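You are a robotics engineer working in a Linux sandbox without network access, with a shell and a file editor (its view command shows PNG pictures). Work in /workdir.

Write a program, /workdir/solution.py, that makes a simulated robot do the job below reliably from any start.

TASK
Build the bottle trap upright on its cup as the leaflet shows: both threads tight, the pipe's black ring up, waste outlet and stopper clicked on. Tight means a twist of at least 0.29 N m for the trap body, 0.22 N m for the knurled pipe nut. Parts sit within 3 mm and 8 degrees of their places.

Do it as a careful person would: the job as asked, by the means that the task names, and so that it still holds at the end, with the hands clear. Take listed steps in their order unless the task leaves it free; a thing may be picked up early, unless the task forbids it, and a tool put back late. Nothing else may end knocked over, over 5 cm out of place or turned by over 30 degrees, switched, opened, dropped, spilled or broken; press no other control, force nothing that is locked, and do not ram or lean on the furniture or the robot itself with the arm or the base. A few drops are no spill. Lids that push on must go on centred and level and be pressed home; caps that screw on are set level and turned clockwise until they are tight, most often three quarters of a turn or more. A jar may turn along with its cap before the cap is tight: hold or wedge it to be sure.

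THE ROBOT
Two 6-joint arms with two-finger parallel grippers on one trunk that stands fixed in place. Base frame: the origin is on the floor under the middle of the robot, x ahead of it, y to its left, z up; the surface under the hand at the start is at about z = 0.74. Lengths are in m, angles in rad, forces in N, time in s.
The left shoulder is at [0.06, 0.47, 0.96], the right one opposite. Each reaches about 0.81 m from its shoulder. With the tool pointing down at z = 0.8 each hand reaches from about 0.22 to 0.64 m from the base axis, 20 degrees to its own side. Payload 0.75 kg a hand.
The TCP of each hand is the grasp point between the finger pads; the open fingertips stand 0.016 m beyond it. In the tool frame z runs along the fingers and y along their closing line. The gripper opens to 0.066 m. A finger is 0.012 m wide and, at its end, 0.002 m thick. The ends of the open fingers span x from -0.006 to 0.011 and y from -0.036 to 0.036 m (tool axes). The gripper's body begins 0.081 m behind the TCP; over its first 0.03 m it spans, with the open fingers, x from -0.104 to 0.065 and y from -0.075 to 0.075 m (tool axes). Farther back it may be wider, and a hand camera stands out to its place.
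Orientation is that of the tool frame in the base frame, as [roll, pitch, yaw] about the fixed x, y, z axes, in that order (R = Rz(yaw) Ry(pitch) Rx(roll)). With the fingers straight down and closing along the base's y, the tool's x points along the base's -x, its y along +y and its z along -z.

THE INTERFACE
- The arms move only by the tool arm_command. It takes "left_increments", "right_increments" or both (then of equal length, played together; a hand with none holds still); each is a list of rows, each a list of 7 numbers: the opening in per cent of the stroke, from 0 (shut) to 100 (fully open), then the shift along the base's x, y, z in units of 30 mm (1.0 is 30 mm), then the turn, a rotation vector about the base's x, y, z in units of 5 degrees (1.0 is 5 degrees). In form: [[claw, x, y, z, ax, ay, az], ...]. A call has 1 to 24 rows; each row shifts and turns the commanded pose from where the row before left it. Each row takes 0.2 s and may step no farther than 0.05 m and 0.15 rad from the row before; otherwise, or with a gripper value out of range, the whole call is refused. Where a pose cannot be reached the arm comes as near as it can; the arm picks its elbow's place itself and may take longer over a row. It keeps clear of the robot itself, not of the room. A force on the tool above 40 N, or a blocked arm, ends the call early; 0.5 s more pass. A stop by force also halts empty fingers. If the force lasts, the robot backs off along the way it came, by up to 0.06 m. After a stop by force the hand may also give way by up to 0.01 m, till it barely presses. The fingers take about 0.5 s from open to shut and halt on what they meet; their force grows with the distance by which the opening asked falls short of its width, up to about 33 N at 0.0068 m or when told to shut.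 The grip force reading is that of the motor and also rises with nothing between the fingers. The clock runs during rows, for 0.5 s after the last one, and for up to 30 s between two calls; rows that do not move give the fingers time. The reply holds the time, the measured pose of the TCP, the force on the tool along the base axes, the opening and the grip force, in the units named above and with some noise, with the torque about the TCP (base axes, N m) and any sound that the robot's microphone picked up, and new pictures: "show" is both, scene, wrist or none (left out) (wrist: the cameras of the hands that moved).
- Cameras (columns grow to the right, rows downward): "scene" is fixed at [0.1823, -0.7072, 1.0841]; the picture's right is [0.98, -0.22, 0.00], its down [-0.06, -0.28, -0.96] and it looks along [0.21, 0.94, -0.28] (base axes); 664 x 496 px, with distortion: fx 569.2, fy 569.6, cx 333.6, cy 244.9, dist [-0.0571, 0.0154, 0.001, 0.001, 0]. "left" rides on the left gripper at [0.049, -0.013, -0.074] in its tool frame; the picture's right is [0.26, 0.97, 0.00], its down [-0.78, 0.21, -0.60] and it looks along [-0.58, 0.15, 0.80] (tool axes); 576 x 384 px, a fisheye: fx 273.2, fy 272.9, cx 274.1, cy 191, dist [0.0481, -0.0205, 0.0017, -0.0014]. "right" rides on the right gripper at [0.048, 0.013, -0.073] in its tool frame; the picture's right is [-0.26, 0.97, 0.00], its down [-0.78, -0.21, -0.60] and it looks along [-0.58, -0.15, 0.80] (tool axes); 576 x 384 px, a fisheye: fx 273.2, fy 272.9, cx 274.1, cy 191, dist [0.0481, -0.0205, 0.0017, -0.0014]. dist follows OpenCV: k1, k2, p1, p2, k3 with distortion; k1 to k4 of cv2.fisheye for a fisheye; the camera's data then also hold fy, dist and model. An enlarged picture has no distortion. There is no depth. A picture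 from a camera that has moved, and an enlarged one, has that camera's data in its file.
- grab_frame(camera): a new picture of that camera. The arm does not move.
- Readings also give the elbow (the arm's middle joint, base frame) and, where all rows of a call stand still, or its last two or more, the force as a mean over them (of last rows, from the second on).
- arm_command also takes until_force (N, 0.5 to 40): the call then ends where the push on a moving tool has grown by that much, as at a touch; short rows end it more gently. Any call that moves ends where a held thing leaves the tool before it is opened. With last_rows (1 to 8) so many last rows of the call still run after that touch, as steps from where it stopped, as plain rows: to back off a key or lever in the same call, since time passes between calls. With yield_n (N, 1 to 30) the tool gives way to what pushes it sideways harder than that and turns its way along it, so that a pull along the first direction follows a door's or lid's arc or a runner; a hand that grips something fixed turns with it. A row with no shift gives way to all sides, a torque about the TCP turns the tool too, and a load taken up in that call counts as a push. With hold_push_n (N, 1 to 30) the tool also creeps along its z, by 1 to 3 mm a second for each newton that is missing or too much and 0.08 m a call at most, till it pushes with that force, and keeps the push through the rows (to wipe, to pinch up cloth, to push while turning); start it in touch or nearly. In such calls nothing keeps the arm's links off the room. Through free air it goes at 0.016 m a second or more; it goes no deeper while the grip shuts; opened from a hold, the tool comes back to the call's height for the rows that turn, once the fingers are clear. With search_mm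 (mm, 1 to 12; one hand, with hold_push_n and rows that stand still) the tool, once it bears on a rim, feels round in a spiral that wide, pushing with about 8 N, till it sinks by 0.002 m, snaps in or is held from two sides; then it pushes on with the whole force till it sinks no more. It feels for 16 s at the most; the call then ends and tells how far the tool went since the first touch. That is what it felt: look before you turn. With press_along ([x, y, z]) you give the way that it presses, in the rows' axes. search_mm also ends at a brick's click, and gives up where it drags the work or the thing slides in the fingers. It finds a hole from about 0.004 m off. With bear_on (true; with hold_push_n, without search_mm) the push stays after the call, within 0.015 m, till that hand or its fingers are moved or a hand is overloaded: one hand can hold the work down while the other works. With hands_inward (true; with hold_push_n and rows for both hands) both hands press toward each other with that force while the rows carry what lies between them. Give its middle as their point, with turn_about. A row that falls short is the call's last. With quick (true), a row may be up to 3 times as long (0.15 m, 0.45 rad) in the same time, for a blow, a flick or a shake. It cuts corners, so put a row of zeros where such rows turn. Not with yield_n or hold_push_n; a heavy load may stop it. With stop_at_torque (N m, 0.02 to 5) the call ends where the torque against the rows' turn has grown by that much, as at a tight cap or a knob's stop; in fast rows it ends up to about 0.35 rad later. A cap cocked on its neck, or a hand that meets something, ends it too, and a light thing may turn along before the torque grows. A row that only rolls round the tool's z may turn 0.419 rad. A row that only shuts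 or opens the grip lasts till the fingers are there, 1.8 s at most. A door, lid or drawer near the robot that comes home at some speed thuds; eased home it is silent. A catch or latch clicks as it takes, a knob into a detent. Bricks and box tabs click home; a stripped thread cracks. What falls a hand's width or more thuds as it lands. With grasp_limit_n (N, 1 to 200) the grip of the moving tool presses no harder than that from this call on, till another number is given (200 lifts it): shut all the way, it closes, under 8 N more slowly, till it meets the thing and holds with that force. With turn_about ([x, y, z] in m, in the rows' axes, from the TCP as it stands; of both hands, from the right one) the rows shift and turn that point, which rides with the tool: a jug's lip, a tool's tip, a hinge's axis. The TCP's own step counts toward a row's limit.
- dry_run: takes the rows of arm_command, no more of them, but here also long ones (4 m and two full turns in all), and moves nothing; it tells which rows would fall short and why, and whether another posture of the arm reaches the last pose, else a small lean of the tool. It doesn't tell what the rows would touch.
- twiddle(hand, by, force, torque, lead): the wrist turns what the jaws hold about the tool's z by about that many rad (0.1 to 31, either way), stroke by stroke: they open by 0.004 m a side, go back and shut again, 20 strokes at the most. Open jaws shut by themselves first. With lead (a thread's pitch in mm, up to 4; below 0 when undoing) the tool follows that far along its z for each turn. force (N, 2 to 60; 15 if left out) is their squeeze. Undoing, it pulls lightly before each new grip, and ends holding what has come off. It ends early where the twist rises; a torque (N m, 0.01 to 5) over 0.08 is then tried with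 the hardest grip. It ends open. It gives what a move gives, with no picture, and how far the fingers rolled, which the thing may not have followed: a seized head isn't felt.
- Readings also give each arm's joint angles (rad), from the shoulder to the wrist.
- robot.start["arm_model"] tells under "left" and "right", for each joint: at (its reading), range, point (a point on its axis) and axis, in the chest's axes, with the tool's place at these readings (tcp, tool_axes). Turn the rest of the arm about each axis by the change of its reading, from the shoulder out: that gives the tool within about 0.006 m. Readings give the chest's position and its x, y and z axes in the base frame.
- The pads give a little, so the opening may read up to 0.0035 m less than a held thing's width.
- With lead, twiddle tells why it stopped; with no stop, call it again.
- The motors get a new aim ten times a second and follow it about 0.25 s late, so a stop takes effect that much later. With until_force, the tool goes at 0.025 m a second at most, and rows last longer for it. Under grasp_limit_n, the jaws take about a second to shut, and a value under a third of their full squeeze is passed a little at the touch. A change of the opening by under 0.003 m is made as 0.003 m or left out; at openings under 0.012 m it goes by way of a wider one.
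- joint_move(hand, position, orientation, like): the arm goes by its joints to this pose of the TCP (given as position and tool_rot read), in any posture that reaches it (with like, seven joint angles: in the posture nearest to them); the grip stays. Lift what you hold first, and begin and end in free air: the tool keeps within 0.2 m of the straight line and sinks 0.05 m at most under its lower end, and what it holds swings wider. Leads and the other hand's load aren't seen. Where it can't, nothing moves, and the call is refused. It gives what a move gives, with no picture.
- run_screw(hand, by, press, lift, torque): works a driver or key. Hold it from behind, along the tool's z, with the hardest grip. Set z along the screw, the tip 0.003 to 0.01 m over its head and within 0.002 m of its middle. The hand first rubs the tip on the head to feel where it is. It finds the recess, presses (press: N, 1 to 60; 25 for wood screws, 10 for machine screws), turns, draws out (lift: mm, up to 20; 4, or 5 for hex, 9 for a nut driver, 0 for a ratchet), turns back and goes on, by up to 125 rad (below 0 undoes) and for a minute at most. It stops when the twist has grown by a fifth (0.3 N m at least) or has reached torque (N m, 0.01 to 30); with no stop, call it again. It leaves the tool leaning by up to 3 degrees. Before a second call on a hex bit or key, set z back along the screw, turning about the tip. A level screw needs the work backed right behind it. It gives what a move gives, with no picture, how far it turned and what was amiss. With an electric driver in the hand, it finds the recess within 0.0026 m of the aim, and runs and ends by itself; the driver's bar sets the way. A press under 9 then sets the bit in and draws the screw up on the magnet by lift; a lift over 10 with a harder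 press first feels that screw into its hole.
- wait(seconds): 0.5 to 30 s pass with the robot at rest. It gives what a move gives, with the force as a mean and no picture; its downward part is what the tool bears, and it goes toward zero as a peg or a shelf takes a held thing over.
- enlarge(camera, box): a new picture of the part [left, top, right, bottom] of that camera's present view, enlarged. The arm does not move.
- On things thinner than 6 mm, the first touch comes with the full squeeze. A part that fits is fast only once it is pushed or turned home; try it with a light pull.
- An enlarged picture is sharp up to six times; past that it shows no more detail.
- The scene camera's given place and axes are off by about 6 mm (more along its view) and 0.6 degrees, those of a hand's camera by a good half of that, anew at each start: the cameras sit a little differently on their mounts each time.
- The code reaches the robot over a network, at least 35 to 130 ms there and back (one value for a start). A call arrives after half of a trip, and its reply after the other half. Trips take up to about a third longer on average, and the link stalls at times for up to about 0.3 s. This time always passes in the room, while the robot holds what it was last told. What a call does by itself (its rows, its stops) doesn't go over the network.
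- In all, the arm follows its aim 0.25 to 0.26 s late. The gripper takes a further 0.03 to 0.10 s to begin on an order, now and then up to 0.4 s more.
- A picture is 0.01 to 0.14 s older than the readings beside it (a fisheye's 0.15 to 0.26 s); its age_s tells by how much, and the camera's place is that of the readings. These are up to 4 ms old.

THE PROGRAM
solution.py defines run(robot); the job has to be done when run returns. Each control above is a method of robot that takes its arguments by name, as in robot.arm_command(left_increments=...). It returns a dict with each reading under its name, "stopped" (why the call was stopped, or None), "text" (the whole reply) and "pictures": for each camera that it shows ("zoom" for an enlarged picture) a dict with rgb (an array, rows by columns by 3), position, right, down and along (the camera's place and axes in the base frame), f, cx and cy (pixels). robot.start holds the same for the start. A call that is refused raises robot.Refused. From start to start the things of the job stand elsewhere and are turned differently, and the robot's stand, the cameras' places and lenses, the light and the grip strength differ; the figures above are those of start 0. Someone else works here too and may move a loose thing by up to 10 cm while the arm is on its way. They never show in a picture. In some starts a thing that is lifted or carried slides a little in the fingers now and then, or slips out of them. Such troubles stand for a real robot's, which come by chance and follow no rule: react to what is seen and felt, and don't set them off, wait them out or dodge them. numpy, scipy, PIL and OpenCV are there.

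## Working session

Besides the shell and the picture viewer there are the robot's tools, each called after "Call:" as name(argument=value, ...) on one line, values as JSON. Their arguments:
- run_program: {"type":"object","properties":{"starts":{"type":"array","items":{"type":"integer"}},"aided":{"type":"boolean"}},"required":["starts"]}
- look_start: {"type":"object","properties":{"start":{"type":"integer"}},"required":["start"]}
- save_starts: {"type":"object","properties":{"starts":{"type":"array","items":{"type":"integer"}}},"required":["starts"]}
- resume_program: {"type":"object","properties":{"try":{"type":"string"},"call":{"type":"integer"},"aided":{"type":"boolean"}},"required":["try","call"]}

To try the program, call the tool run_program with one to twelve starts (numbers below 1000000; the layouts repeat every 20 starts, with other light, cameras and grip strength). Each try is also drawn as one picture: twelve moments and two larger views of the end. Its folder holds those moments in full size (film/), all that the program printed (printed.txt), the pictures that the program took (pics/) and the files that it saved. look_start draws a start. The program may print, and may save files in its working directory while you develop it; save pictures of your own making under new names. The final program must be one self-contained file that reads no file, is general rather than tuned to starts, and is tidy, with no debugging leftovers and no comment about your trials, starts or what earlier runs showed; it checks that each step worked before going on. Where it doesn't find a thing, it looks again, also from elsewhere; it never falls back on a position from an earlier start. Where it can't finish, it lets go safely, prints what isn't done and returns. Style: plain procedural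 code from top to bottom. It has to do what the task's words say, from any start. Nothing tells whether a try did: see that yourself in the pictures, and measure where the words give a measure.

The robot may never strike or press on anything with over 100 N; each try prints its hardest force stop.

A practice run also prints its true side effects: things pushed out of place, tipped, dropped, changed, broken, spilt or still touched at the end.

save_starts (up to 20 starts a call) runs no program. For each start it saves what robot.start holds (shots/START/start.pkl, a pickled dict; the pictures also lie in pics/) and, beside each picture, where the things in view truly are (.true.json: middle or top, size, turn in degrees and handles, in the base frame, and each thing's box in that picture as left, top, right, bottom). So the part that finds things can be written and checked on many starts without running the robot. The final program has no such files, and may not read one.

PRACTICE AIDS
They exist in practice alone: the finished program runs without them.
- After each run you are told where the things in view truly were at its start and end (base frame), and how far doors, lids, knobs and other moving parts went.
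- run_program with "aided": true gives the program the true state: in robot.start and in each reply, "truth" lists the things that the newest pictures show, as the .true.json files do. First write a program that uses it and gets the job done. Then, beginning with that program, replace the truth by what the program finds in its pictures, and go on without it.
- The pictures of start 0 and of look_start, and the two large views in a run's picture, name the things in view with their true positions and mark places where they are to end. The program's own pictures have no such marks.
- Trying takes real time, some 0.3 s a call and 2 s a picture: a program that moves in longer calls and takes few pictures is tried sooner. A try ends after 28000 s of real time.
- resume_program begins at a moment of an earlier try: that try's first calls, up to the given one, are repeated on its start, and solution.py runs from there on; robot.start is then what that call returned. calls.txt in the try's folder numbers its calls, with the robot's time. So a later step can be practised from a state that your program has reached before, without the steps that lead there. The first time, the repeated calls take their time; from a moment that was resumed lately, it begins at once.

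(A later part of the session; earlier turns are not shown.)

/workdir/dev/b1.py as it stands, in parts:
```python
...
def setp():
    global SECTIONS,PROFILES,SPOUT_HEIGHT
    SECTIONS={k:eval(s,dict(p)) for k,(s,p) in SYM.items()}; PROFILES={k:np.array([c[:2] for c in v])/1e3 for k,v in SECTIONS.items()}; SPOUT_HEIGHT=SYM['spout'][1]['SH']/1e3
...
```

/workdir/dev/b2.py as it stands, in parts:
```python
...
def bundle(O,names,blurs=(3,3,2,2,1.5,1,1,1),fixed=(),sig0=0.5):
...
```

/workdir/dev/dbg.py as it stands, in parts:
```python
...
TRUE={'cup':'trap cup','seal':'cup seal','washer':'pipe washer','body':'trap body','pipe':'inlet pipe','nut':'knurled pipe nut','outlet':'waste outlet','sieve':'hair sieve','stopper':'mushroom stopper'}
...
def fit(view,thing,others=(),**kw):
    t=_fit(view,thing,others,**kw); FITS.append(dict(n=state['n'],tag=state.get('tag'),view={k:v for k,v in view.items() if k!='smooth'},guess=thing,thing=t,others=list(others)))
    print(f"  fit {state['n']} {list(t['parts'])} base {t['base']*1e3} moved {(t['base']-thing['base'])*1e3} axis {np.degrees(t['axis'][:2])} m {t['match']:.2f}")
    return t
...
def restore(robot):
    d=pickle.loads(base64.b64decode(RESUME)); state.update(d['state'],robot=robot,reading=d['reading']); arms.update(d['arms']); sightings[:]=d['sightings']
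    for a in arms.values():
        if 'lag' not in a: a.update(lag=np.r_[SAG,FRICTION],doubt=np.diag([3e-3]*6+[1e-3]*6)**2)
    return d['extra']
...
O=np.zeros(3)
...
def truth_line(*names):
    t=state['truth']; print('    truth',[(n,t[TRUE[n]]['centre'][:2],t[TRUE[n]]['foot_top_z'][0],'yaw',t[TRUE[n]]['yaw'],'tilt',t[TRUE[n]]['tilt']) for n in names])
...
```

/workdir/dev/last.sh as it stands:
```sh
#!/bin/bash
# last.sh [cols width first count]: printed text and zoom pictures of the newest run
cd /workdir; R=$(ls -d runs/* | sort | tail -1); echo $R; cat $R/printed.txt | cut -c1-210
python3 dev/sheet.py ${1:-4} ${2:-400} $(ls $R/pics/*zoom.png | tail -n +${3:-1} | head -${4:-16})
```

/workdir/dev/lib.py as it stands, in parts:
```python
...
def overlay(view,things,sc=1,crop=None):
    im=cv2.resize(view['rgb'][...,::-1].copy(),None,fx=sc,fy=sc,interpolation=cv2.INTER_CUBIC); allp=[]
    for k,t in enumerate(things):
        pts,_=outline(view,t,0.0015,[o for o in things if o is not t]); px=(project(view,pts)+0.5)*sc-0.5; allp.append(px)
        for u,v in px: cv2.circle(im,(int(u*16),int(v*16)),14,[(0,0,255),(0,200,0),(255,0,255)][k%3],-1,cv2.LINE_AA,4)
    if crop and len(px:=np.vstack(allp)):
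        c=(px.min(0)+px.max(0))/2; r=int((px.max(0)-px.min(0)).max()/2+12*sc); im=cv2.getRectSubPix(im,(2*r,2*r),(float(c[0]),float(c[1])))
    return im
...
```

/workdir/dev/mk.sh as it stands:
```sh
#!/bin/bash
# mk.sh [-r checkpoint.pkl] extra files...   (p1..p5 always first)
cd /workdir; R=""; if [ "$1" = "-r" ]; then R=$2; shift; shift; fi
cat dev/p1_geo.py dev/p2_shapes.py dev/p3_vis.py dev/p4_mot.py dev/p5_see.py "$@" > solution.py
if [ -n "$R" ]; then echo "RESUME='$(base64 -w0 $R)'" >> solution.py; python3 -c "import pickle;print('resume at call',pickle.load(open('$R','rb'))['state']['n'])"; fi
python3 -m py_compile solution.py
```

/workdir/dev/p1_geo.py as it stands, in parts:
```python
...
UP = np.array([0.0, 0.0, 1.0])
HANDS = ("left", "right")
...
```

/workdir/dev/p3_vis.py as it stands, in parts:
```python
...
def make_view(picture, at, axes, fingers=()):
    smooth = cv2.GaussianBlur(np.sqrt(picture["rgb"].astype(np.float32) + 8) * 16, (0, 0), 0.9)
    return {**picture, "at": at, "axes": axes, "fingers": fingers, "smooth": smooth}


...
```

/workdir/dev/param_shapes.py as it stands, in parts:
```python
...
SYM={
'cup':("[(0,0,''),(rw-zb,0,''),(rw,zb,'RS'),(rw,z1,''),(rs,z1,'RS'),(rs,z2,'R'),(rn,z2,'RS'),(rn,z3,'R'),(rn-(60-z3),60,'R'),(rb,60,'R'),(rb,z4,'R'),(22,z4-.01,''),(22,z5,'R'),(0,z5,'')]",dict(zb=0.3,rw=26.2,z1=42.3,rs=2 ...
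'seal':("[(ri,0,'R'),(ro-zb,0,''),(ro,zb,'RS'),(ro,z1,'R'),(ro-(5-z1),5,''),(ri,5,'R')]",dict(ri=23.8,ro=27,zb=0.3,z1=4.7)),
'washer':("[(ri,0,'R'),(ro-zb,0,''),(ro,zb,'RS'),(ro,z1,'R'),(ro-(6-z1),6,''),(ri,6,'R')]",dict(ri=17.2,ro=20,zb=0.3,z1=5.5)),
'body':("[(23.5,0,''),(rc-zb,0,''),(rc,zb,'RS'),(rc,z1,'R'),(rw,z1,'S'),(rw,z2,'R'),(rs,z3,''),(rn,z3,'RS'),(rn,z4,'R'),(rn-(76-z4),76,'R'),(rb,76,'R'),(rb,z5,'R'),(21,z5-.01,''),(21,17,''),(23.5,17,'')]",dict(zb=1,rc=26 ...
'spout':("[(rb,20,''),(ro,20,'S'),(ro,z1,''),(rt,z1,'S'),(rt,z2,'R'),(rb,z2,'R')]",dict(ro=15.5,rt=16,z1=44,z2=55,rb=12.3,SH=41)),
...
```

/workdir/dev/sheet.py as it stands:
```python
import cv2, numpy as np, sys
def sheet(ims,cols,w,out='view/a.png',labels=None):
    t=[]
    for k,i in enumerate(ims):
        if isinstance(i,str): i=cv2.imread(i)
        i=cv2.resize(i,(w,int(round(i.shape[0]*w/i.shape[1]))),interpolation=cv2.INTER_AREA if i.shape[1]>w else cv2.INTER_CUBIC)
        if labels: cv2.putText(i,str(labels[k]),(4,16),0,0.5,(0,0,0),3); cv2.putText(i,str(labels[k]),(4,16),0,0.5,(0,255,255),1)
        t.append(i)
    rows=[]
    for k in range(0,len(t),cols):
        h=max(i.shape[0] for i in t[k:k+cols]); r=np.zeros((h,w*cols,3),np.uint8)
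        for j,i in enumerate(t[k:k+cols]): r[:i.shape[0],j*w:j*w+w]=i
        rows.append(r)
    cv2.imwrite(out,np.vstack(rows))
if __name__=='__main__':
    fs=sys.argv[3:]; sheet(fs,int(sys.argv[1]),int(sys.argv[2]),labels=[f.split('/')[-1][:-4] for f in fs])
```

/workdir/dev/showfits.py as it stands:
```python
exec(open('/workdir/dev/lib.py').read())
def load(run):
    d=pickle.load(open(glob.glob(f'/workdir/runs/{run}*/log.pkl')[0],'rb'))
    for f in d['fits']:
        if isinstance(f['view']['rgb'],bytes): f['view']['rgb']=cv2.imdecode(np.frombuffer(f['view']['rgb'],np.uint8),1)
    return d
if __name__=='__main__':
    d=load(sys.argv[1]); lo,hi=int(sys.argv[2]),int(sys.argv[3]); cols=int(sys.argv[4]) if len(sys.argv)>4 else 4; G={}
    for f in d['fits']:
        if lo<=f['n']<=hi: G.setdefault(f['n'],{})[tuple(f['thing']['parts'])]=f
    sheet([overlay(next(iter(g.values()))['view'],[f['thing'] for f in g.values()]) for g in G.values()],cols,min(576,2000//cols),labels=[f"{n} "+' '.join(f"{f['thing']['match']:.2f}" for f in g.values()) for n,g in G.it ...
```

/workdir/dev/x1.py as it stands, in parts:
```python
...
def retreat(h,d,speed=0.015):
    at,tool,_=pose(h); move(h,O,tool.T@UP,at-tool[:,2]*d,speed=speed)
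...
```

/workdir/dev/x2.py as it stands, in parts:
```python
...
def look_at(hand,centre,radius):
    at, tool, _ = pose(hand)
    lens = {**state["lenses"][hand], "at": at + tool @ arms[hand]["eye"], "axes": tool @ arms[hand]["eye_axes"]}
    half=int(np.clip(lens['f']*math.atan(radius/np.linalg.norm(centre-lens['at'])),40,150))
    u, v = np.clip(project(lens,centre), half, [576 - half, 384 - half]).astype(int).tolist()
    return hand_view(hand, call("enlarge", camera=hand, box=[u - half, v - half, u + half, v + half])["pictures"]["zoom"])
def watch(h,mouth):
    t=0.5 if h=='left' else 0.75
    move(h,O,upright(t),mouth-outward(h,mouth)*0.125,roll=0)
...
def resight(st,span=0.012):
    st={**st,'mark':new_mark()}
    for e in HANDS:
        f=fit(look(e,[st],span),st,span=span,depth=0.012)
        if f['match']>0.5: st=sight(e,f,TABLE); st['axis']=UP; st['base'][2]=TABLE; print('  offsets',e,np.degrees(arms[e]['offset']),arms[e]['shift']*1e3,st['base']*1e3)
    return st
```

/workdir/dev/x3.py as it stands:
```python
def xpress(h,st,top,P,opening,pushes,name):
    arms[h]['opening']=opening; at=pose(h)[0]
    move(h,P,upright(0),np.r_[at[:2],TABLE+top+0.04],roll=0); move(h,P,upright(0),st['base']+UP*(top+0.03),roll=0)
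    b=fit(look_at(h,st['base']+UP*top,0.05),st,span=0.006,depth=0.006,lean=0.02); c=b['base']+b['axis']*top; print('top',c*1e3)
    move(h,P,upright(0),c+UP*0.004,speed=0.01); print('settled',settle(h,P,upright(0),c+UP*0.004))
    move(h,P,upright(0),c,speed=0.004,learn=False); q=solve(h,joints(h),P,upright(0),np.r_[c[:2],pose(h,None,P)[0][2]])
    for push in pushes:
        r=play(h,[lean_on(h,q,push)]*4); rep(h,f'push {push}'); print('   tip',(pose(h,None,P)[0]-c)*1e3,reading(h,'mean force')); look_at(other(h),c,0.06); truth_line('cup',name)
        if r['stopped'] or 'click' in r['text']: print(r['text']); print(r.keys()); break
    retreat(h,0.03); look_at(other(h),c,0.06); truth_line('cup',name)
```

```bash
cd /workdir; dev/last.sh 6 320 4 24 | sed "s/'cup', 'seal', 'body', 'pipe', 'washer', 'nut'/STACK/" | grep -v offsets | head -62
```

```text
runs/023_start0
  fit 471 [STACK, 'outlet'] base [449.15 115.36 739.08] moved [-1.38  0.99 -0.92] axis [0.04 0.05] m 0.69
  fit 472 [STACK, 'outlet'] base [450.27 114.73 739.83] moved [ 0.92 -0.54 -0.17] axis [0.03 0.19] m 0.68
  fit 474 ['sieve'] base [ 402.22 -104.85  744.28] moved [-0.78  3.15 -0.72] axis [0.36 0.44] m 0.86
  fit 476 ['sieve'] base [ 402.75 -104.74  744.48] moved [ 0.38 -0.05  0.14] axis [0.38 0.37] m 0.86
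settled True [-0.42  0.16 29.37]
480 t=746.7 gripped    tcp=[ 399.39 -108.18  784.68] z=[28.05 29.56] lag=[ 3. 17.  6.  2.  1. -1.] F=[0.1, -1.1, 0.0] M=[-0.1, 0.13, 0.03] gap=0.0078 grip=32.8
  fit 481 ['sieve'] base [ 402.73 -105.    745.25] moved [-0.03 -0.25  0.73] axis [-0.05  0.5 ] m 0.73
    truth sieve [0.403, -0.108, 0.763] [0.745, 0.78] yaw -77.0 tilt 1
482 t=748.4 lifted     tcp=[ 400.16 -109.24  814.8 ] z=[28.35 29.33] lag=[  5.  30.   4.  44. -11. -40.] F=[3.7, 2.2, -3.7] M=[0.1, -0.14, 0.04] gap=0.0078 grip=32.5
  fit 483 ['sieve'] base [ 403.68 -106.13  775.4 ] moved [0.01 0.04 0.03] axis [-0.31  0.6 ] m 0.69
held [24.76 -0.19 31.  ] [-0.24 -0.61  0.24]
    truth sieve [0.404, -0.109, 0.792] [0.775, 0.81] yaw -78.0 tilt 1
CHECKPOINT sieveheld 484 t 751.5
  fit 486 ['sieve'] base [451.79 113.11 953.62] moved [ 0.05  0.17 -0.16] axis [0.39 0.33] m 0.87
  fit 486 [STACK, 'outlet'] base [449.05 114.81 740.  ] moved [-1.11 -0.11 -0.  ] axis [0.03 0.17] m 0.87
    right err [ 2.63 -2.29 18.62] ray [ 0.56  0.66 -0.5 ]
  fit 487 ['sieve'] base [450.17 114.21 953.9 ] moved [-1.57  1.27  0.12] axis [-0.63  0.55] m 0.64
  fit 487 [STACK, 'outlet'] base [450.09 116.15 739.92] moved [-0.06  1.23 -0.08] axis [-0.   -0.22] m 0.87
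    left err [ 0.1  -1.19 18.98] ray [ 0.77 -0.62 -0.15]
    => err [ 2.15 -2.71 18.77]  dead reckoning [ 1.59 -1.99 18.78]
    truth [('cup', [0.455, 0.112], 0.74, 'yaw', -86.0, 'tilt', 0), ('sieve', [0.457, 0.109], 0.954, 'yaw', -67.0, 'tilt', 0)]
settled True
  fit 490 ['sieve'] base [449.97 116.35 939.1 ] moved [-0.05  0.02 -0.  ] axis [-0.3  -0.49] m 0.87
  fit 490 [STACK, 'outlet'] base [449.65 114.8  739.95] moved [-0.5  -0.12 -0.05] axis [-0.09  0.18] m 0.85
    right err [0.62 0.92 4.15] ray [ 0.57  0.67 -0.48]
  fit 491 ['sieve'] base [452.94 114.3  938.47] moved [ 2.92 -2.03 -0.63] axis [-0.62 -1.36] m 0.80
  fit 491 [STACK, 'outlet'] base [449.52 116.74 739.79] moved [-0.64  1.81 -0.21] axis [ 0.09 -0.28] m 0.84
    left err [ 3.13 -1.47  3.68] ray [ 0.77 -0.61 -0.22]
    => err [0.5  0.61 4.36]  dead reckoning [-0.13  1.41  4.1 ]
    truth [('cup', [0.455, 0.112], 0.74, 'yaw', -86.0, 'tilt', 0), ('sieve', [0.455, 0.112], 0.939, 'yaw', -67.0, 'tilt', 1)]
settled True
496 t=766.2 down 0.006 tcp=[446.47 111.11 965.99] z=[21.89 34.7 ] lag=[-1.  3. 21.  2. -7. -3.] F=[1.2, 3.5, 2.9] M=[-0.15, 0.07, 0.03] gap=0.0075 grip=33.1
  rel [-0.28 -0.35 -2.28]
    truth [('cup', [0.455, 0.112], 0.74, 'yaw', -86.0, 'tilt', 0), ('sieve', [0.454, 0.112], 0.926, 'yaw', -67.0, 'tilt', 1)]
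498 t=768.0 down 0.018 tcp=[447.43 112.42 956.36] z=[21.98 34.8 ] lag=[-1.  9.  4.  2.  0. -1.] F=[1.1, 1.2, 1.9] M=[-0.15, 0.02, 0.0] gap=0.0075 grip=32.6
  rel [0.77 1.06 0.11]
    truth [('cup', [0.455, 0.112], 0.74, 'yaw', -86.0, 'tilt', 0), ('sieve', [0.455, 0.113], 0.917, 'yaw', -67.0, 'tilt', 1)]
    truth [('cup', [0.455, 0.112], 0.74, 'yaw', -86.0, 'tilt', 0), ('outlet', [0.455, 0.112], 0.895, 'yaw', -56.0, 'tilt', 0), ('sieve', [0.455, 0.111], 0.912, 'yaw', -66.0, 'tilt', 0)]
CHECKPOINT sievein 502 t 772.4
  fit 504 ['stopper'] base [ 368.17 -200.92  749.13] moved [0.17 2.08 4.13] axis [-0.15  0.07] m 0.79
  fit 506 ['stopper'] base [ 368.7  -200.31  748.86] moved [0.89 0.83 0.07] axis [0.18 0.18] m 0.76
settled False [-0.87 -0.58  9.67]
512 t=788.4 gripped    tcp=[ 365.12 -203.03  767.72] z=[30.53 26.18] lag=[ 1. 11.  8. -4. -2.  5.] F=[0.6, 0.9, 0.5] M=[-0.03, 0.05, -0.02] gap=0.0525 grip=33.1
  fit 513 ['stopper'] base [ 369.33 -199.79  747.18] moved [-0.19 -0.1  -1.26] axis [1.39 0.98] m 0.56
    truth stopper [0.367, -0.202, 0.755] [0.745, 0.765] yaw -78.0 tilt 0
514 t=790.1 lifted     tcp=[ 365.24 -203.04  796.14] z=[30.55 26.17] lag=[  8.  23.  -4.  25.   2. -16.] F=[2.5, 1.1, -5.2] M=[0.09, -0.12, 0.05] gap=0.0525 grip=32.8
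  fit 515 ['stopper'] base [ 368.9  -200.12  776.52] moved [-0.62 -0.26  0.91] axis [0.13 0.51] m 0.59
held [10.45 -0.13 17.26] [-0.13 -0.03  0.13]
    truth stopper [0.368, -0.203, 0.783] [0.773, 0.792] yaw -77.0 tilt 0
CHECKPOINT stopperheld 516 t 793.3
  fit 519 ['stopper'] base [448.08 116.99 974.05] moved [-0.81  0.63 -1.13] axis [ 0.24 -0.23] m 0.45
  fit 521 ['stopper'] base [451.37 114.29 978.18] moved [ 2.53 -2.16  2.92] axis [-1.81  1.17] m 0.48
  fit 524 ['stopper'] base [449.09 114.1  964.56] moved [ 0.31  0.26 -0.29] axis [0.08 0.52] m 0.65
  fit 524 [STACK, 'outlet', 'sieve'] base [449.3  114.8  740.18] moved [-0.86 -0.12  0.18] axis [-0.03  0.15] m 0.80
    right err [-0.1  -1.26 18.38] ray [ 0.62  0.69 -0.36]
  fit 525 ['stopper'] base [445.64 111.99 964.08] moved [-3.14 -1.85 -0.78] axis [ 0.65 -1.24] m 0.47
  fit 525 [STACK, 'outlet', 'sieve'] base [450.62 116.18 739.5 ] moved [ 0.47  1.26 -0.5 ] axis [-0.04 -0.23] m 0.84
    left err [-4.84 -3.38 18.58] ray [ 0.76 -0.64 -0.09]
    => err [-3.04 -4.35 19.14]  dead reckoning [-1.38 -1.09 18.85]
    truth [('cup', [0.455, 0.112], 0.74, 'yaw', -86.0, 'tilt', 0), ('stopper', [0.454, 0.11], 0.961, 'yaw', -62.0, 'tilt', 0)]
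settled False
```

View /workdir/view/a.png

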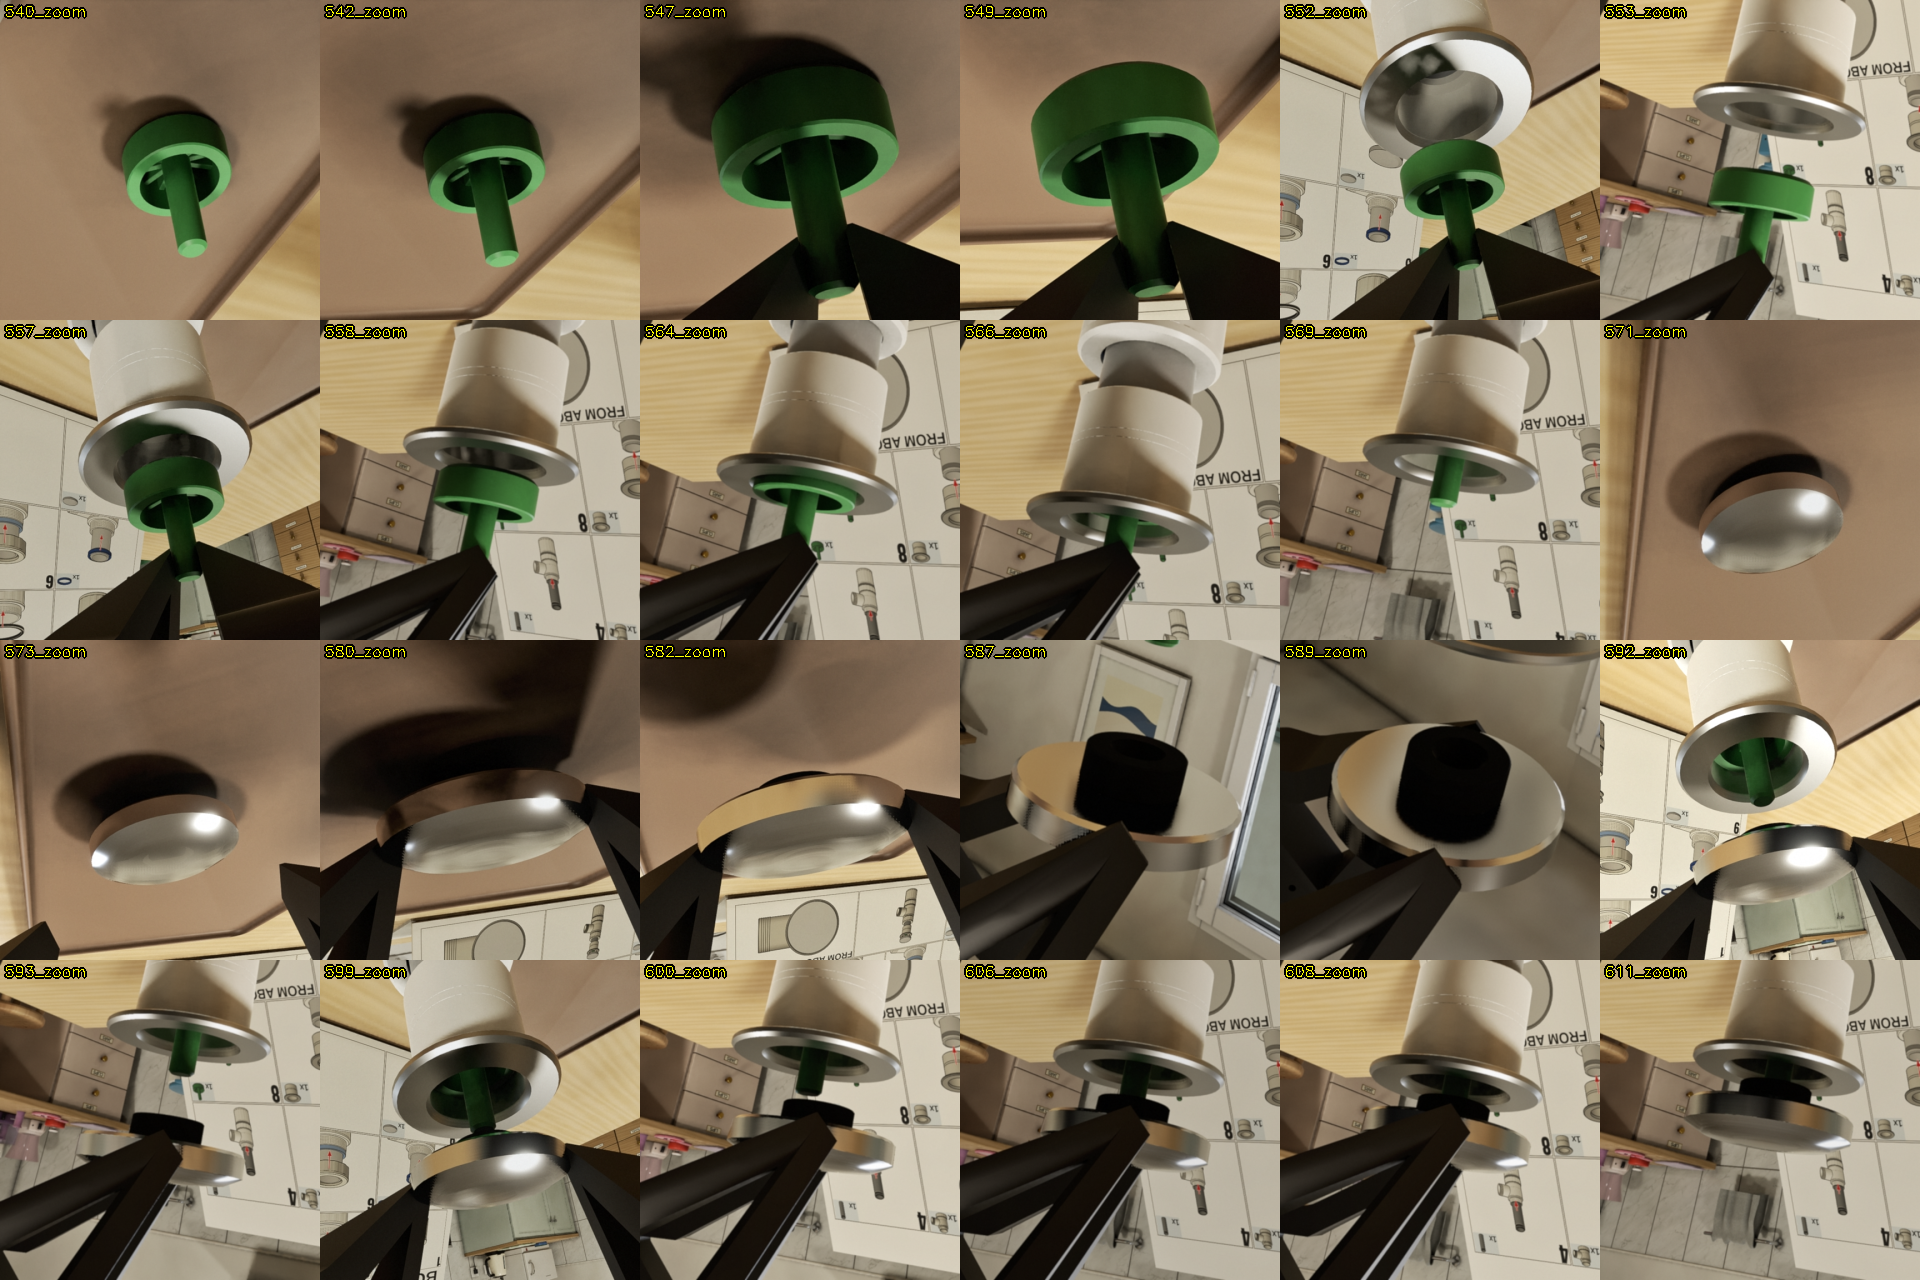

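```bash
cd /workdir
cat > dev/e20.py <<'EOF'
def main(robot):
    ex=restore(robot); h='left'; g='right'; st=ex['st']; P=np.array([0.0034,0,0.016])
    watch(g,st['base']+UP*0.21); st=resight(st)
    xpress(h,st,0.219,P,0.012,(4,8,12,16,20,24,28),'stopper')
    for e in HANDS: retreat(e,0.05)
    watch(h,st['base']+UP*0.22)
    for e in HANDS: look_at(e,st['base']+UP*0.205,0.04)
    truth_line(*TRUE)
EOF
sed -i "s/'click' in r\['text'\]: print(r\['text'\]); print(r.keys()); break/'snap' in r['text']: print({k:v for k,v in r.items() if not k.startswith(('left','right','chest','text'))}); break/" dev/x3.py
dev/mk.sh -r runs/023_start0/ck_stopperon.pkl dev/dbg.py dev/x1.py dev/x2.py dev/x3.py dev/e20.py; cat dev/param_shapes.py | head -40; cat dev/b2.py | head -60
```

```text
resume at call 543
# symbolic sections (mm); R rim is an edge, S next segment gives a silhouette
SYM={
'cup':("[(0,0,''),(rw-zb,0,''),(rw,zb,'RS'),(rw,z1,''),(rs,z1,'RS'),(rs,z2,'R'),(rn,z2,'RS'),(rn,z3,'R'),(rn-(60-z3),60,'R'),(rb,60,'R'),(rb,z4,'R'),(22,z4-.01,''),(22,z5,'R'),(0,z5,'')]",dict(zb=0.3,rw=26.2,z1=42.3,rs=27,z2=45.4,rn=22.5,z3=58.8,rb=19.5,z4=41.3,z5=4.5)),
'seal':("[(ri,0,'R'),(ro-zb,0,''),(ro,zb,'RS'),(ro,z1,'R'),(ro-(5-z1),5,''),(ri,5,'R')]",dict(ri=23.8,ro=27,zb=0.3,z1=4.7)),
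'washer':("[(ri,0,'R'),(ro-zb,0,''),(ro,zb,'RS'),(ro,z1,'R'),(ro-(6-z1),6,''),(ri,6,'R')]",dict(ri=17.2,ro=20,zb=0.3,z1=5.5)),
'body':("[(23.5,0,''),(rc-zb,0,''),(rc,zb,'RS'),(rc,z1,'R'),(rw,z1,'S'),(rw,z2,'R'),(rs,z3,''),(rn,z3,'RS'),(rn,z4,'R'),(rn-(76-z4),76,'R'),(rb,76,'R'),(rb,z5,'R'),(21,z5-.01,''),(21,17,''),(23.5,17,'')]",dict(zb=1,rc=26.8,z1=17,rw=25,z2=60,rs=23,z3=62.5,rn=20,z4=75,rb=17.2,z5=62.5)),
'spout':("[(rb,20,''),(ro,20,'S'),(ro,z1,''),(rt,z1,'S'),(rt,z2,'R'),(rb,z2,'R')]",dict(ro=15.5,rt=16,z1=44,z2=55,rb=12.3,SH=41)),
'pipe':("[(rb,0,''),(ro-zb,0,''),(ro,zb,'RS'),(ro,z1,'RS'),(ro,z2,'RS'),(ro,z3,'R'),(rt,100,'R'),(rb,100,'R')]",dict(zb=1,rb=12.8,ro=16,z1=89,z2=94.6,z3=98.6,rt=14.85)),
'nut':("[(ri,0,'R'),(rf,0,'RS'),(rf,z1,''),(ro,z1,'S'),(ro,z2,'R'),(rt,zt,'R'),(rb,zt,'R'),(rb,z3,'R'),(ri,z3,'')]",dict(ri=21.4,rf=24.9,z1=16,ro=25,z2=18.5,rt=23.5,rb=16.6,z3=16.9,zt=20.1)),
'outlet':("[(16.5,0,''),(rw-zb,0,''),(rw,zb,'RS'),(rw,z1,''),(ro,z1,'RS'),(ro,z2,'R'),(rt,40,'R'),(rm,40,'R'),(rb,z3,'R'),(rb,z4,''),(rl,z4,'R'),(rl,z5,'R'),(16.5,z5,'')]",dict(zb=0.2,rw=20.5,z1=37.3,ro=29,z2=38.7,rt=27.8,rm=18.4,rb=16.9,z3=37.2,z4=17.3,rl=11.8,z5=14.5)),
'sieve':("[(0,0,''),(ro-zb,0,''),(ro,zb,'RS'),(ro,z1,'R'),(ro-(z2-z1),z2,'R'),(ri,z2,'R'),(ri,2,''),(rs,2,'S'),(rs,z3,'R'),(rp,34,'R'),(0,34,'')]",dict(zb=1,ro=16.2,z1=10,z2=10.8,ri=12.4,rs=4.5,z3=32.9,rp=3.5)),
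'stopper':("[(0,0,''),(rg,0,'RS'),(rg,z1,''),(ro,z1,'RS'),(ro,z2,'RS'),(22,z2+(zt-z2)*.35,'S'),(16,z2+(zt-z2)*.66,'S'),(9,z2+(zt-z2)*.89,''),(0,zt,'')]",dict(rg=24.2,z1=5,ro=27,z2=11,zt=19)),
}
FIXED=[('cup','rs'),('seal','ro'),('washer','ro'),('body','rw'),('pipe','ro'),('nut','ro'),('outlet','ro'),('sieve','ro'),('stopper','ro'),('stopper','z2')]
TRUE={'cup':'trap cup','seal':'cup seal','washer':'pipe washer','body':'trap body','pipe':'inlet pipe','nut':'knurled pipe nut','outlet':'waste outlet','sieve':'hair sieve','stopper':'mushroom stopper'}
exec(open('/workdir/dev/b1.py').read().split("if __name__")[0])
def bundle(O,names,blurs=(3,3,2,2,1.5,1,1,1),fixed=(),sig0=0.5):
    keys=[(n,k) for n in names for k in SYM[n][1] if (n,k) not in fixed]; x0=np.array([SYM[n][1][k] for n,k in keys],float)
    for blur in blurs:
        dP={}
        for n,k in keys:
            p=dict(SYM[n][1]); p[k]+=1; dP[n,k]=np.array([c[:2] for c in eval(SYM[n][0],p)])/1e3-PROFILES[n]
        H=np.eye(len(keys))/sig0**2*10; g=(x0-np.array([SYM[n][1][k] for n,k in keys]))/sig0**2*10
        for o in O:
            v=o['view']; t=o['thing']=refine(v,o['thing'],o.get('others',()),blurs=(blur,),lean=0.3); P=[];T=[];D=[]
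            for n,b,a in solids(t):
                p,tn,out,info=part_edges(n,b,a,v['at'],0.001); s=in_sight(v,p+1e-4*out,[t,*o.get('others',())]); p,tn,info=p[s],tn[s],info[s]
                d=np.zeros((len(p),len(keys),3)); i=info[:,0].astype(int); sh=info[:,1:2]
                for j,(m,k) in enumerate(keys):
                    if m==n: q=dP[m,k][i]*(1-sh)+np.roll(dP[m,k],-1,0)[i]*sh; d[:,j]=q[:,:1]*info[:,2:]+q[:,1:]*a+(t['axis']*1e-3 if k=='SH' else 0)
                P.append(p);T.append(tn);D.append(d)
            P,T,D=map(np.concatenate,(P,T,D)); pix,nor=edge_normals(v,P,T); d,w=find_edges(v,pix,nor,int(3*blur+2))
            G=np.stack([((project(v,P+1e-5*e)-pix)*nor).sum(1)/1e-5 for e in np.eye(3)],1)
            A=np.hstack([G,np.cross(P-P.mean(0),G)]); B=np.einsum('nkj,nj->nk',D,G)
            p=w*np.exp(-0.5*(d/blur)**2); p/=(p.sum(1)[:,None]+0.15)*blur**2; W=p.sum(1); r=(p*d).sum(1)
            AA=np.linalg.inv(A.T@(W[:,None]*A)+np.eye(6)*1); AB=A.T@(W[:,None]*B)
            H+=B.T@(W[:,None]*B)-AB.T@AA@AB; g+=B.T@r-AB.T@AA@(A.T@r)
        for (n,k),dx in zip(keys,np.linalg.solve(H,g)): SYM[n][1][k]+=float(dx)
        setp()
    for n in names: print(n,{k:round(v,2) for k,v in SYM[n][1].items()})
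    print('  match',np.array([o['thing']['match'] for o in O]))
def dump():
    s=open('dev/param_shapes.py').read(); pickle.dump(SYM,open('dev/sym.pkl','wb'))
    t='\n# Half cross-sections of the parts as (radius, height, marks) in mm. R marks a rim that shows as an edge,\n# S a face that gives a silhouette.\nSECTIONS = {\n'
    for k,v in SECTIONS.items(): t+=f'    "{k}": '+str([(round(r,1),round(z,1),m) for r,z,m in v]).replace("'",'"').replace('.0,',',')+',\n'
    t+='}\nPROFILES = {name: np.array([corner[:2] for corner in section]) / 1000 for name, section in SECTIONS.items()}\nSPOUT_HEIGHT = %.4f\n'%SPOUT_HEIGHT
    open('dev/p2_shapes.py','w').write(t)
if __name__=='__main__':
    O=pickle.load(open('/tmp/O.pkl','rb'))
    for n in sys.argv[1:]:
        Q=[o for o in O if o['name']==n]; bundle(Q,[n]+['spout']*(n=='body'),blurs=(3,3,2,2,2,1.5,1.5,1,1,1,1),fixed=FIXED)
        print('  ',[((o['thing']['base']-o['true'])*1e3).round(1).tolist() for o in Q[:6]])
        sheet([overlay(o['view'],[o['thing']],2,True) for o in [Q[0]]+Q[2:6]+Q[-1:]],3,660,out=f'view/{n}.png')
    pickle.dump(O,open('/tmp/O2.pkl','wb'))
    dump()
```

Call:
resume_program(try="023_start0", call=543, aided=true)

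```text
start 0: the program ran to its end; ended at 859 s after 25 calls; force stops 0; side effects: none; picture: runs/024_start0/film.png
truly, at the start (base frame, m): trap cup middle [0.449, 0.11, 0.77], turned -66.0 degrees; cup seal middle [0.343, 0.283, 0.755], turned -103.0 degrees; inlet pipe middle [0.486, -0.089, 0.795], turned -78.0 degrees; pipe washer middle [0.409, 0.35, 0.756], turned -103.0 degrees; hair sieve middle [0.403, -0.108, 0.762], turned -78.0 degrees; trap body middle [0.51, 0.297, 0.783], turned -103.0 degrees; knurled pipe nut middle [0.32, -0.126, 0.755], turned -78.0 degrees; waste outlet middle [0.46, -0.182, 0.765], turned -78.0 degrees; mushroom stopper middle [0.368, -0.203, 0.755], turned -78.0 degrees; brown waste tray middle [0.407, -0.148, 0.745], turned -78.0 degrees; brown trap tray middle [0.434, 0.303, 0.746], turned -103.0 degrees; bottle trap leaflet middle [0.741, 0.095, 0.873], turned -85.0 degrees
truly, at the end (base frame, m): trap cup middle [0.455, 0.112, 0.77], turned -86.0 degrees; cup seal middle [0.454, 0.112, 0.788], turned -133.0 degrees; inlet pipe middle [0.455, 0.112, 0.859], turned 86.0 degrees; hair sieve middle [0.454, 0.112, 0.929], turned -66.0 degrees; trap body middle [0.443, 0.103, 0.828], turned -145.0 degrees; knurled pipe nut middle [0.455, 0.112, 0.866], turned 70.0 degrees; waste outlet middle [0.455, 0.112, 0.915], turned -56.0 degrees; mushroom stopper middle [0.454, 0.112, 0.948], turned -62.0 degrees; brown trap tray middle [0.434, 0.303, 0.746], turned -103.0 degrees; brown waste tray middle [0.407, -0.148, 0.745], turned -78.0 degrees; bottle trap leaflet middle [0.741, 0.095, 0.873], turned -85.0 degrees
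1
   tip [-0.71  0.94 -3.48] [0.56, -0.53, 9.73]
    truth [('cup', [0.455, 0.112], 0.74, 'yaw', -86.0, 'tilt', 0), ('stopper', [0.454, 0.112], 0.938, 'yaw', -62.0, 'tilt', 0)]
{'stopped': None, 't': 849.9, 'heard': 'snap', 'truth': [{'name': 'trap cup', 'centre': [0.455, 0.112, 0.77], 'size': [0.053, 0.053, 0.06], 'yaw': -86.0, 'tilt': 0, 'foot_top_z': [0.74, 0.8]}, {'name': 'cup seal', 'centre': [0.454, 0.112, 0.788], 'size': [0.053, 0.053, 0.005], 'yaw': -133.0, 'tilt': 0, 'foot_top_z': [0.785, 0.79]}, {'name': 'inlet pipe', 'centre': [0.455, 0.112, 0.859], 'size': [0.031, 0.031, 0.1], 'yaw': 86.0, 'tilt': 0, 'foot_top_z': [0.809, 0.909]}, {'name': 'hair sieve', 'centre': [0.454, 0.112, 0.929], 'size': [0.031, 0.031, 0.034], 'yaw': -66.0, 'tilt': 0, 'foot_top_z': [0.912, 0.946]}, {'name': 'trap body', 'centre': [0.443, 0.103, 0.828], 'size': [0.083, 0.054, 0.076], 'yaw': -145.0, 'tilt': 0, 'foot_top_z': [0.79, 0.866]}, {'name': 'knurled pipe nut', 'centre': [0.455, 0.112, 0.866], 'size': [0.049, 0.049, 0.02], 'yaw': 70.0, 'tilt': 0, 'foot_top_z': [0.856, 0.876]}, {'name': 'waste outlet', 'centre': [0.454, 0.112, 0.915], 'size': [0.056, 0.056, 0.04], 'yaw': -56.0, 'tilt': 0, 'foot_top_z': [0.895, 0.935]}, {'name': 'mushroom stopper', 'centre': [0.454, 0.112, 0.948], 'size': [0.054, 0.054, 0.019], 'yaw': -62.0, 'tilt': 0, 'foot_top_z': [0.938, 0.957]}, {'name': 'brown waste tray', 'centre': [0.407, -0.148, 0.745], 'size': [0.19, 0.28, 0.011], 'yaw': -78.0, 'tilt': 0, 'foot_top_z': [0.74, 0.751]}, {'name': 'brown trap tray', 'centre': [0.434, 0.303, 0.746], 'size': [0.19, 0.28, 0.013], 'yaw': -103.0, 'tilt': 0, 'foot_top_z': [0.74, 0.753]}, {'name': 'bottle trap leaflet', 'centre': [0.741, 0.095, 0.873], 'size': [0.42, 0.193, 0.265], 'yaw': -85.0, 'tilt': 0, 'foot_top_z':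 [0.74, 1.005]}], 'pictures': {}}
    truth [('cup', [0.455, 0.112], 0.74, 'yaw', -86.0, 'tilt', 0), ('stopper', [0.454, 0.112], 0.938, 'yaw', -62.0, 'tilt', 0)]
    truth [('cup', [0.455, 0.112], 0.74, 'yaw', -86.0, 'tilt', 0), ('seal', [0.454, 0.112], 0.785, 'yaw', -133.0, 'tilt', 0), ('washer', [0.455, 0.112], 0.866, 'yaw', 21.0, 'tilt', 0), ('body', [0.443, 0.103], 0.79, 'yaw', -145.0, 'tilt', 0), ('pipe', [0.455, 0.112], 0.809, 'yaw', 86.0, 'tilt', 0), ('nut', [0.455, 0.112], 0.856, 'yaw', 70.0, 'tilt', 0), ('outlet', [0.455, 0.112], 0.895, 'yaw', -56.0, 'tilt', 0), ('sieve', [0.454, 0.112], 0.912, 'yaw', -66.0, 'tilt', 0), ('stopper', [0.454, 0.112], 0.938, 'yaw', -62.0, 'tilt', 0)]
```

View /workdir/runs/024_start0/film.png

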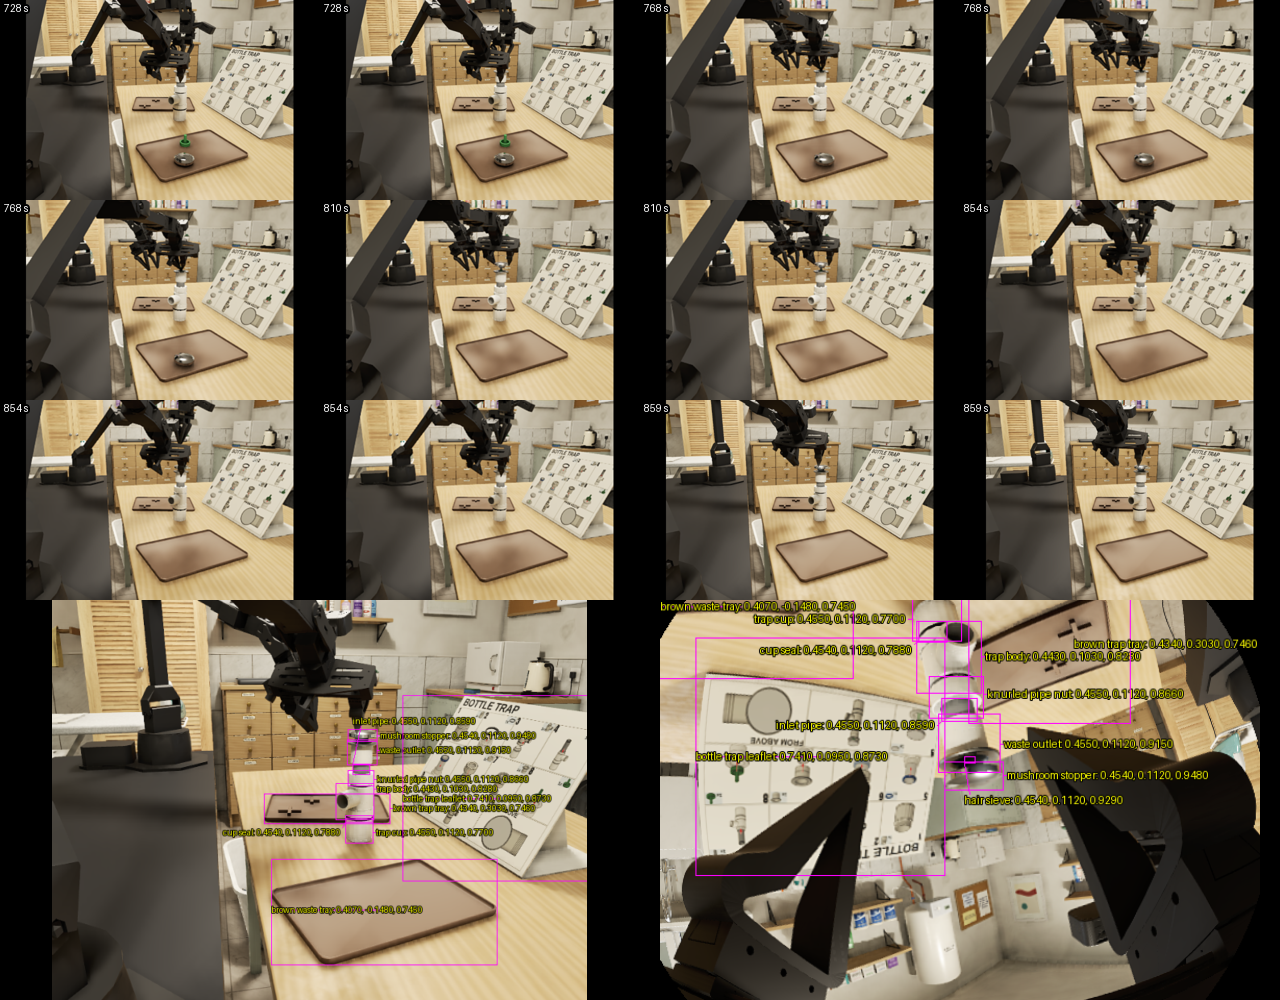

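```bash
cd /workdir
cat > dev/b5.py <<'EOF'
exec(open('/workdir/dev/b2.py').read().split("if __name__")[0])
exec(open('/workdir/dev/showfits.py').read().split("if __name__")[0].split('\n',1)[1])
SYM['stopper']=("[(rh,7,''),(rh,0,''),(rg-zb,0,''),(rg,zb,'RS'),(rg,z1,''),(ro-c,z1,''),(ro,z1+c,'RS'),(ro,z2,'RS'),(22,z2+(zt-z2)*.35,'S'),(16,z2+(zt-z2)*.66,'S'),(9,z2+(zt-z2)*.89,'S'),(0,zt,''),(0,7,'')]",dict(rh=5,rg=11.5,zb=0.5,c=0.5,z1=8,ro=27,z2=14,zt=19))
setp()
d=load('023'); O=[]
for f in d['fits']:
    if list(f['thing']['parts'])==['stopper']:
        v=make_view(f['view'],f['view']['at'],f['view']['axes'],f['view']['fingers']); t={**f['guess'],'base':f['thing']['base']-UP*0.003}
        t=fit(v,t,f['others'],span=0.005,depth=0.004,lean=0.02); O.append(dict(view=v,thing=t,others=f['others'],n=f['n']))
bundle(O,['stopper'],blurs=(5,4,3,3,2,2,1.5,1.5,1,1,1),fixed=[('stopper','ro'),('stopper','z1'),('stopper','rh')],sig0=1)
print([(o['n'],(o['thing']['base']*1e3).round(1).tolist()) for o in O])
sheet([overlay(o['view'],[o['thing']],1,True) for o in O],5,380)
EOF
python3 dev/b5.py
```

```text
Traceback (most recent call last):
  File "/workdir/dev/b5.py", line 1, in <module>
    exec(open('/workdir/dev/b2.py').read().split("if __name__")[0])
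    ~~~~^^^^^^^^^^^^^^^^^^^^^^^^^^^^^^^^^^^^^^^^^^^^^^^^^^^^^^^^^^^
  File "<string>", line 1
    exec(open('/workdir/dev/b1.py').read().split("
                                                 ^
SyntaxError: unterminated string literal (detected at line 1)
```

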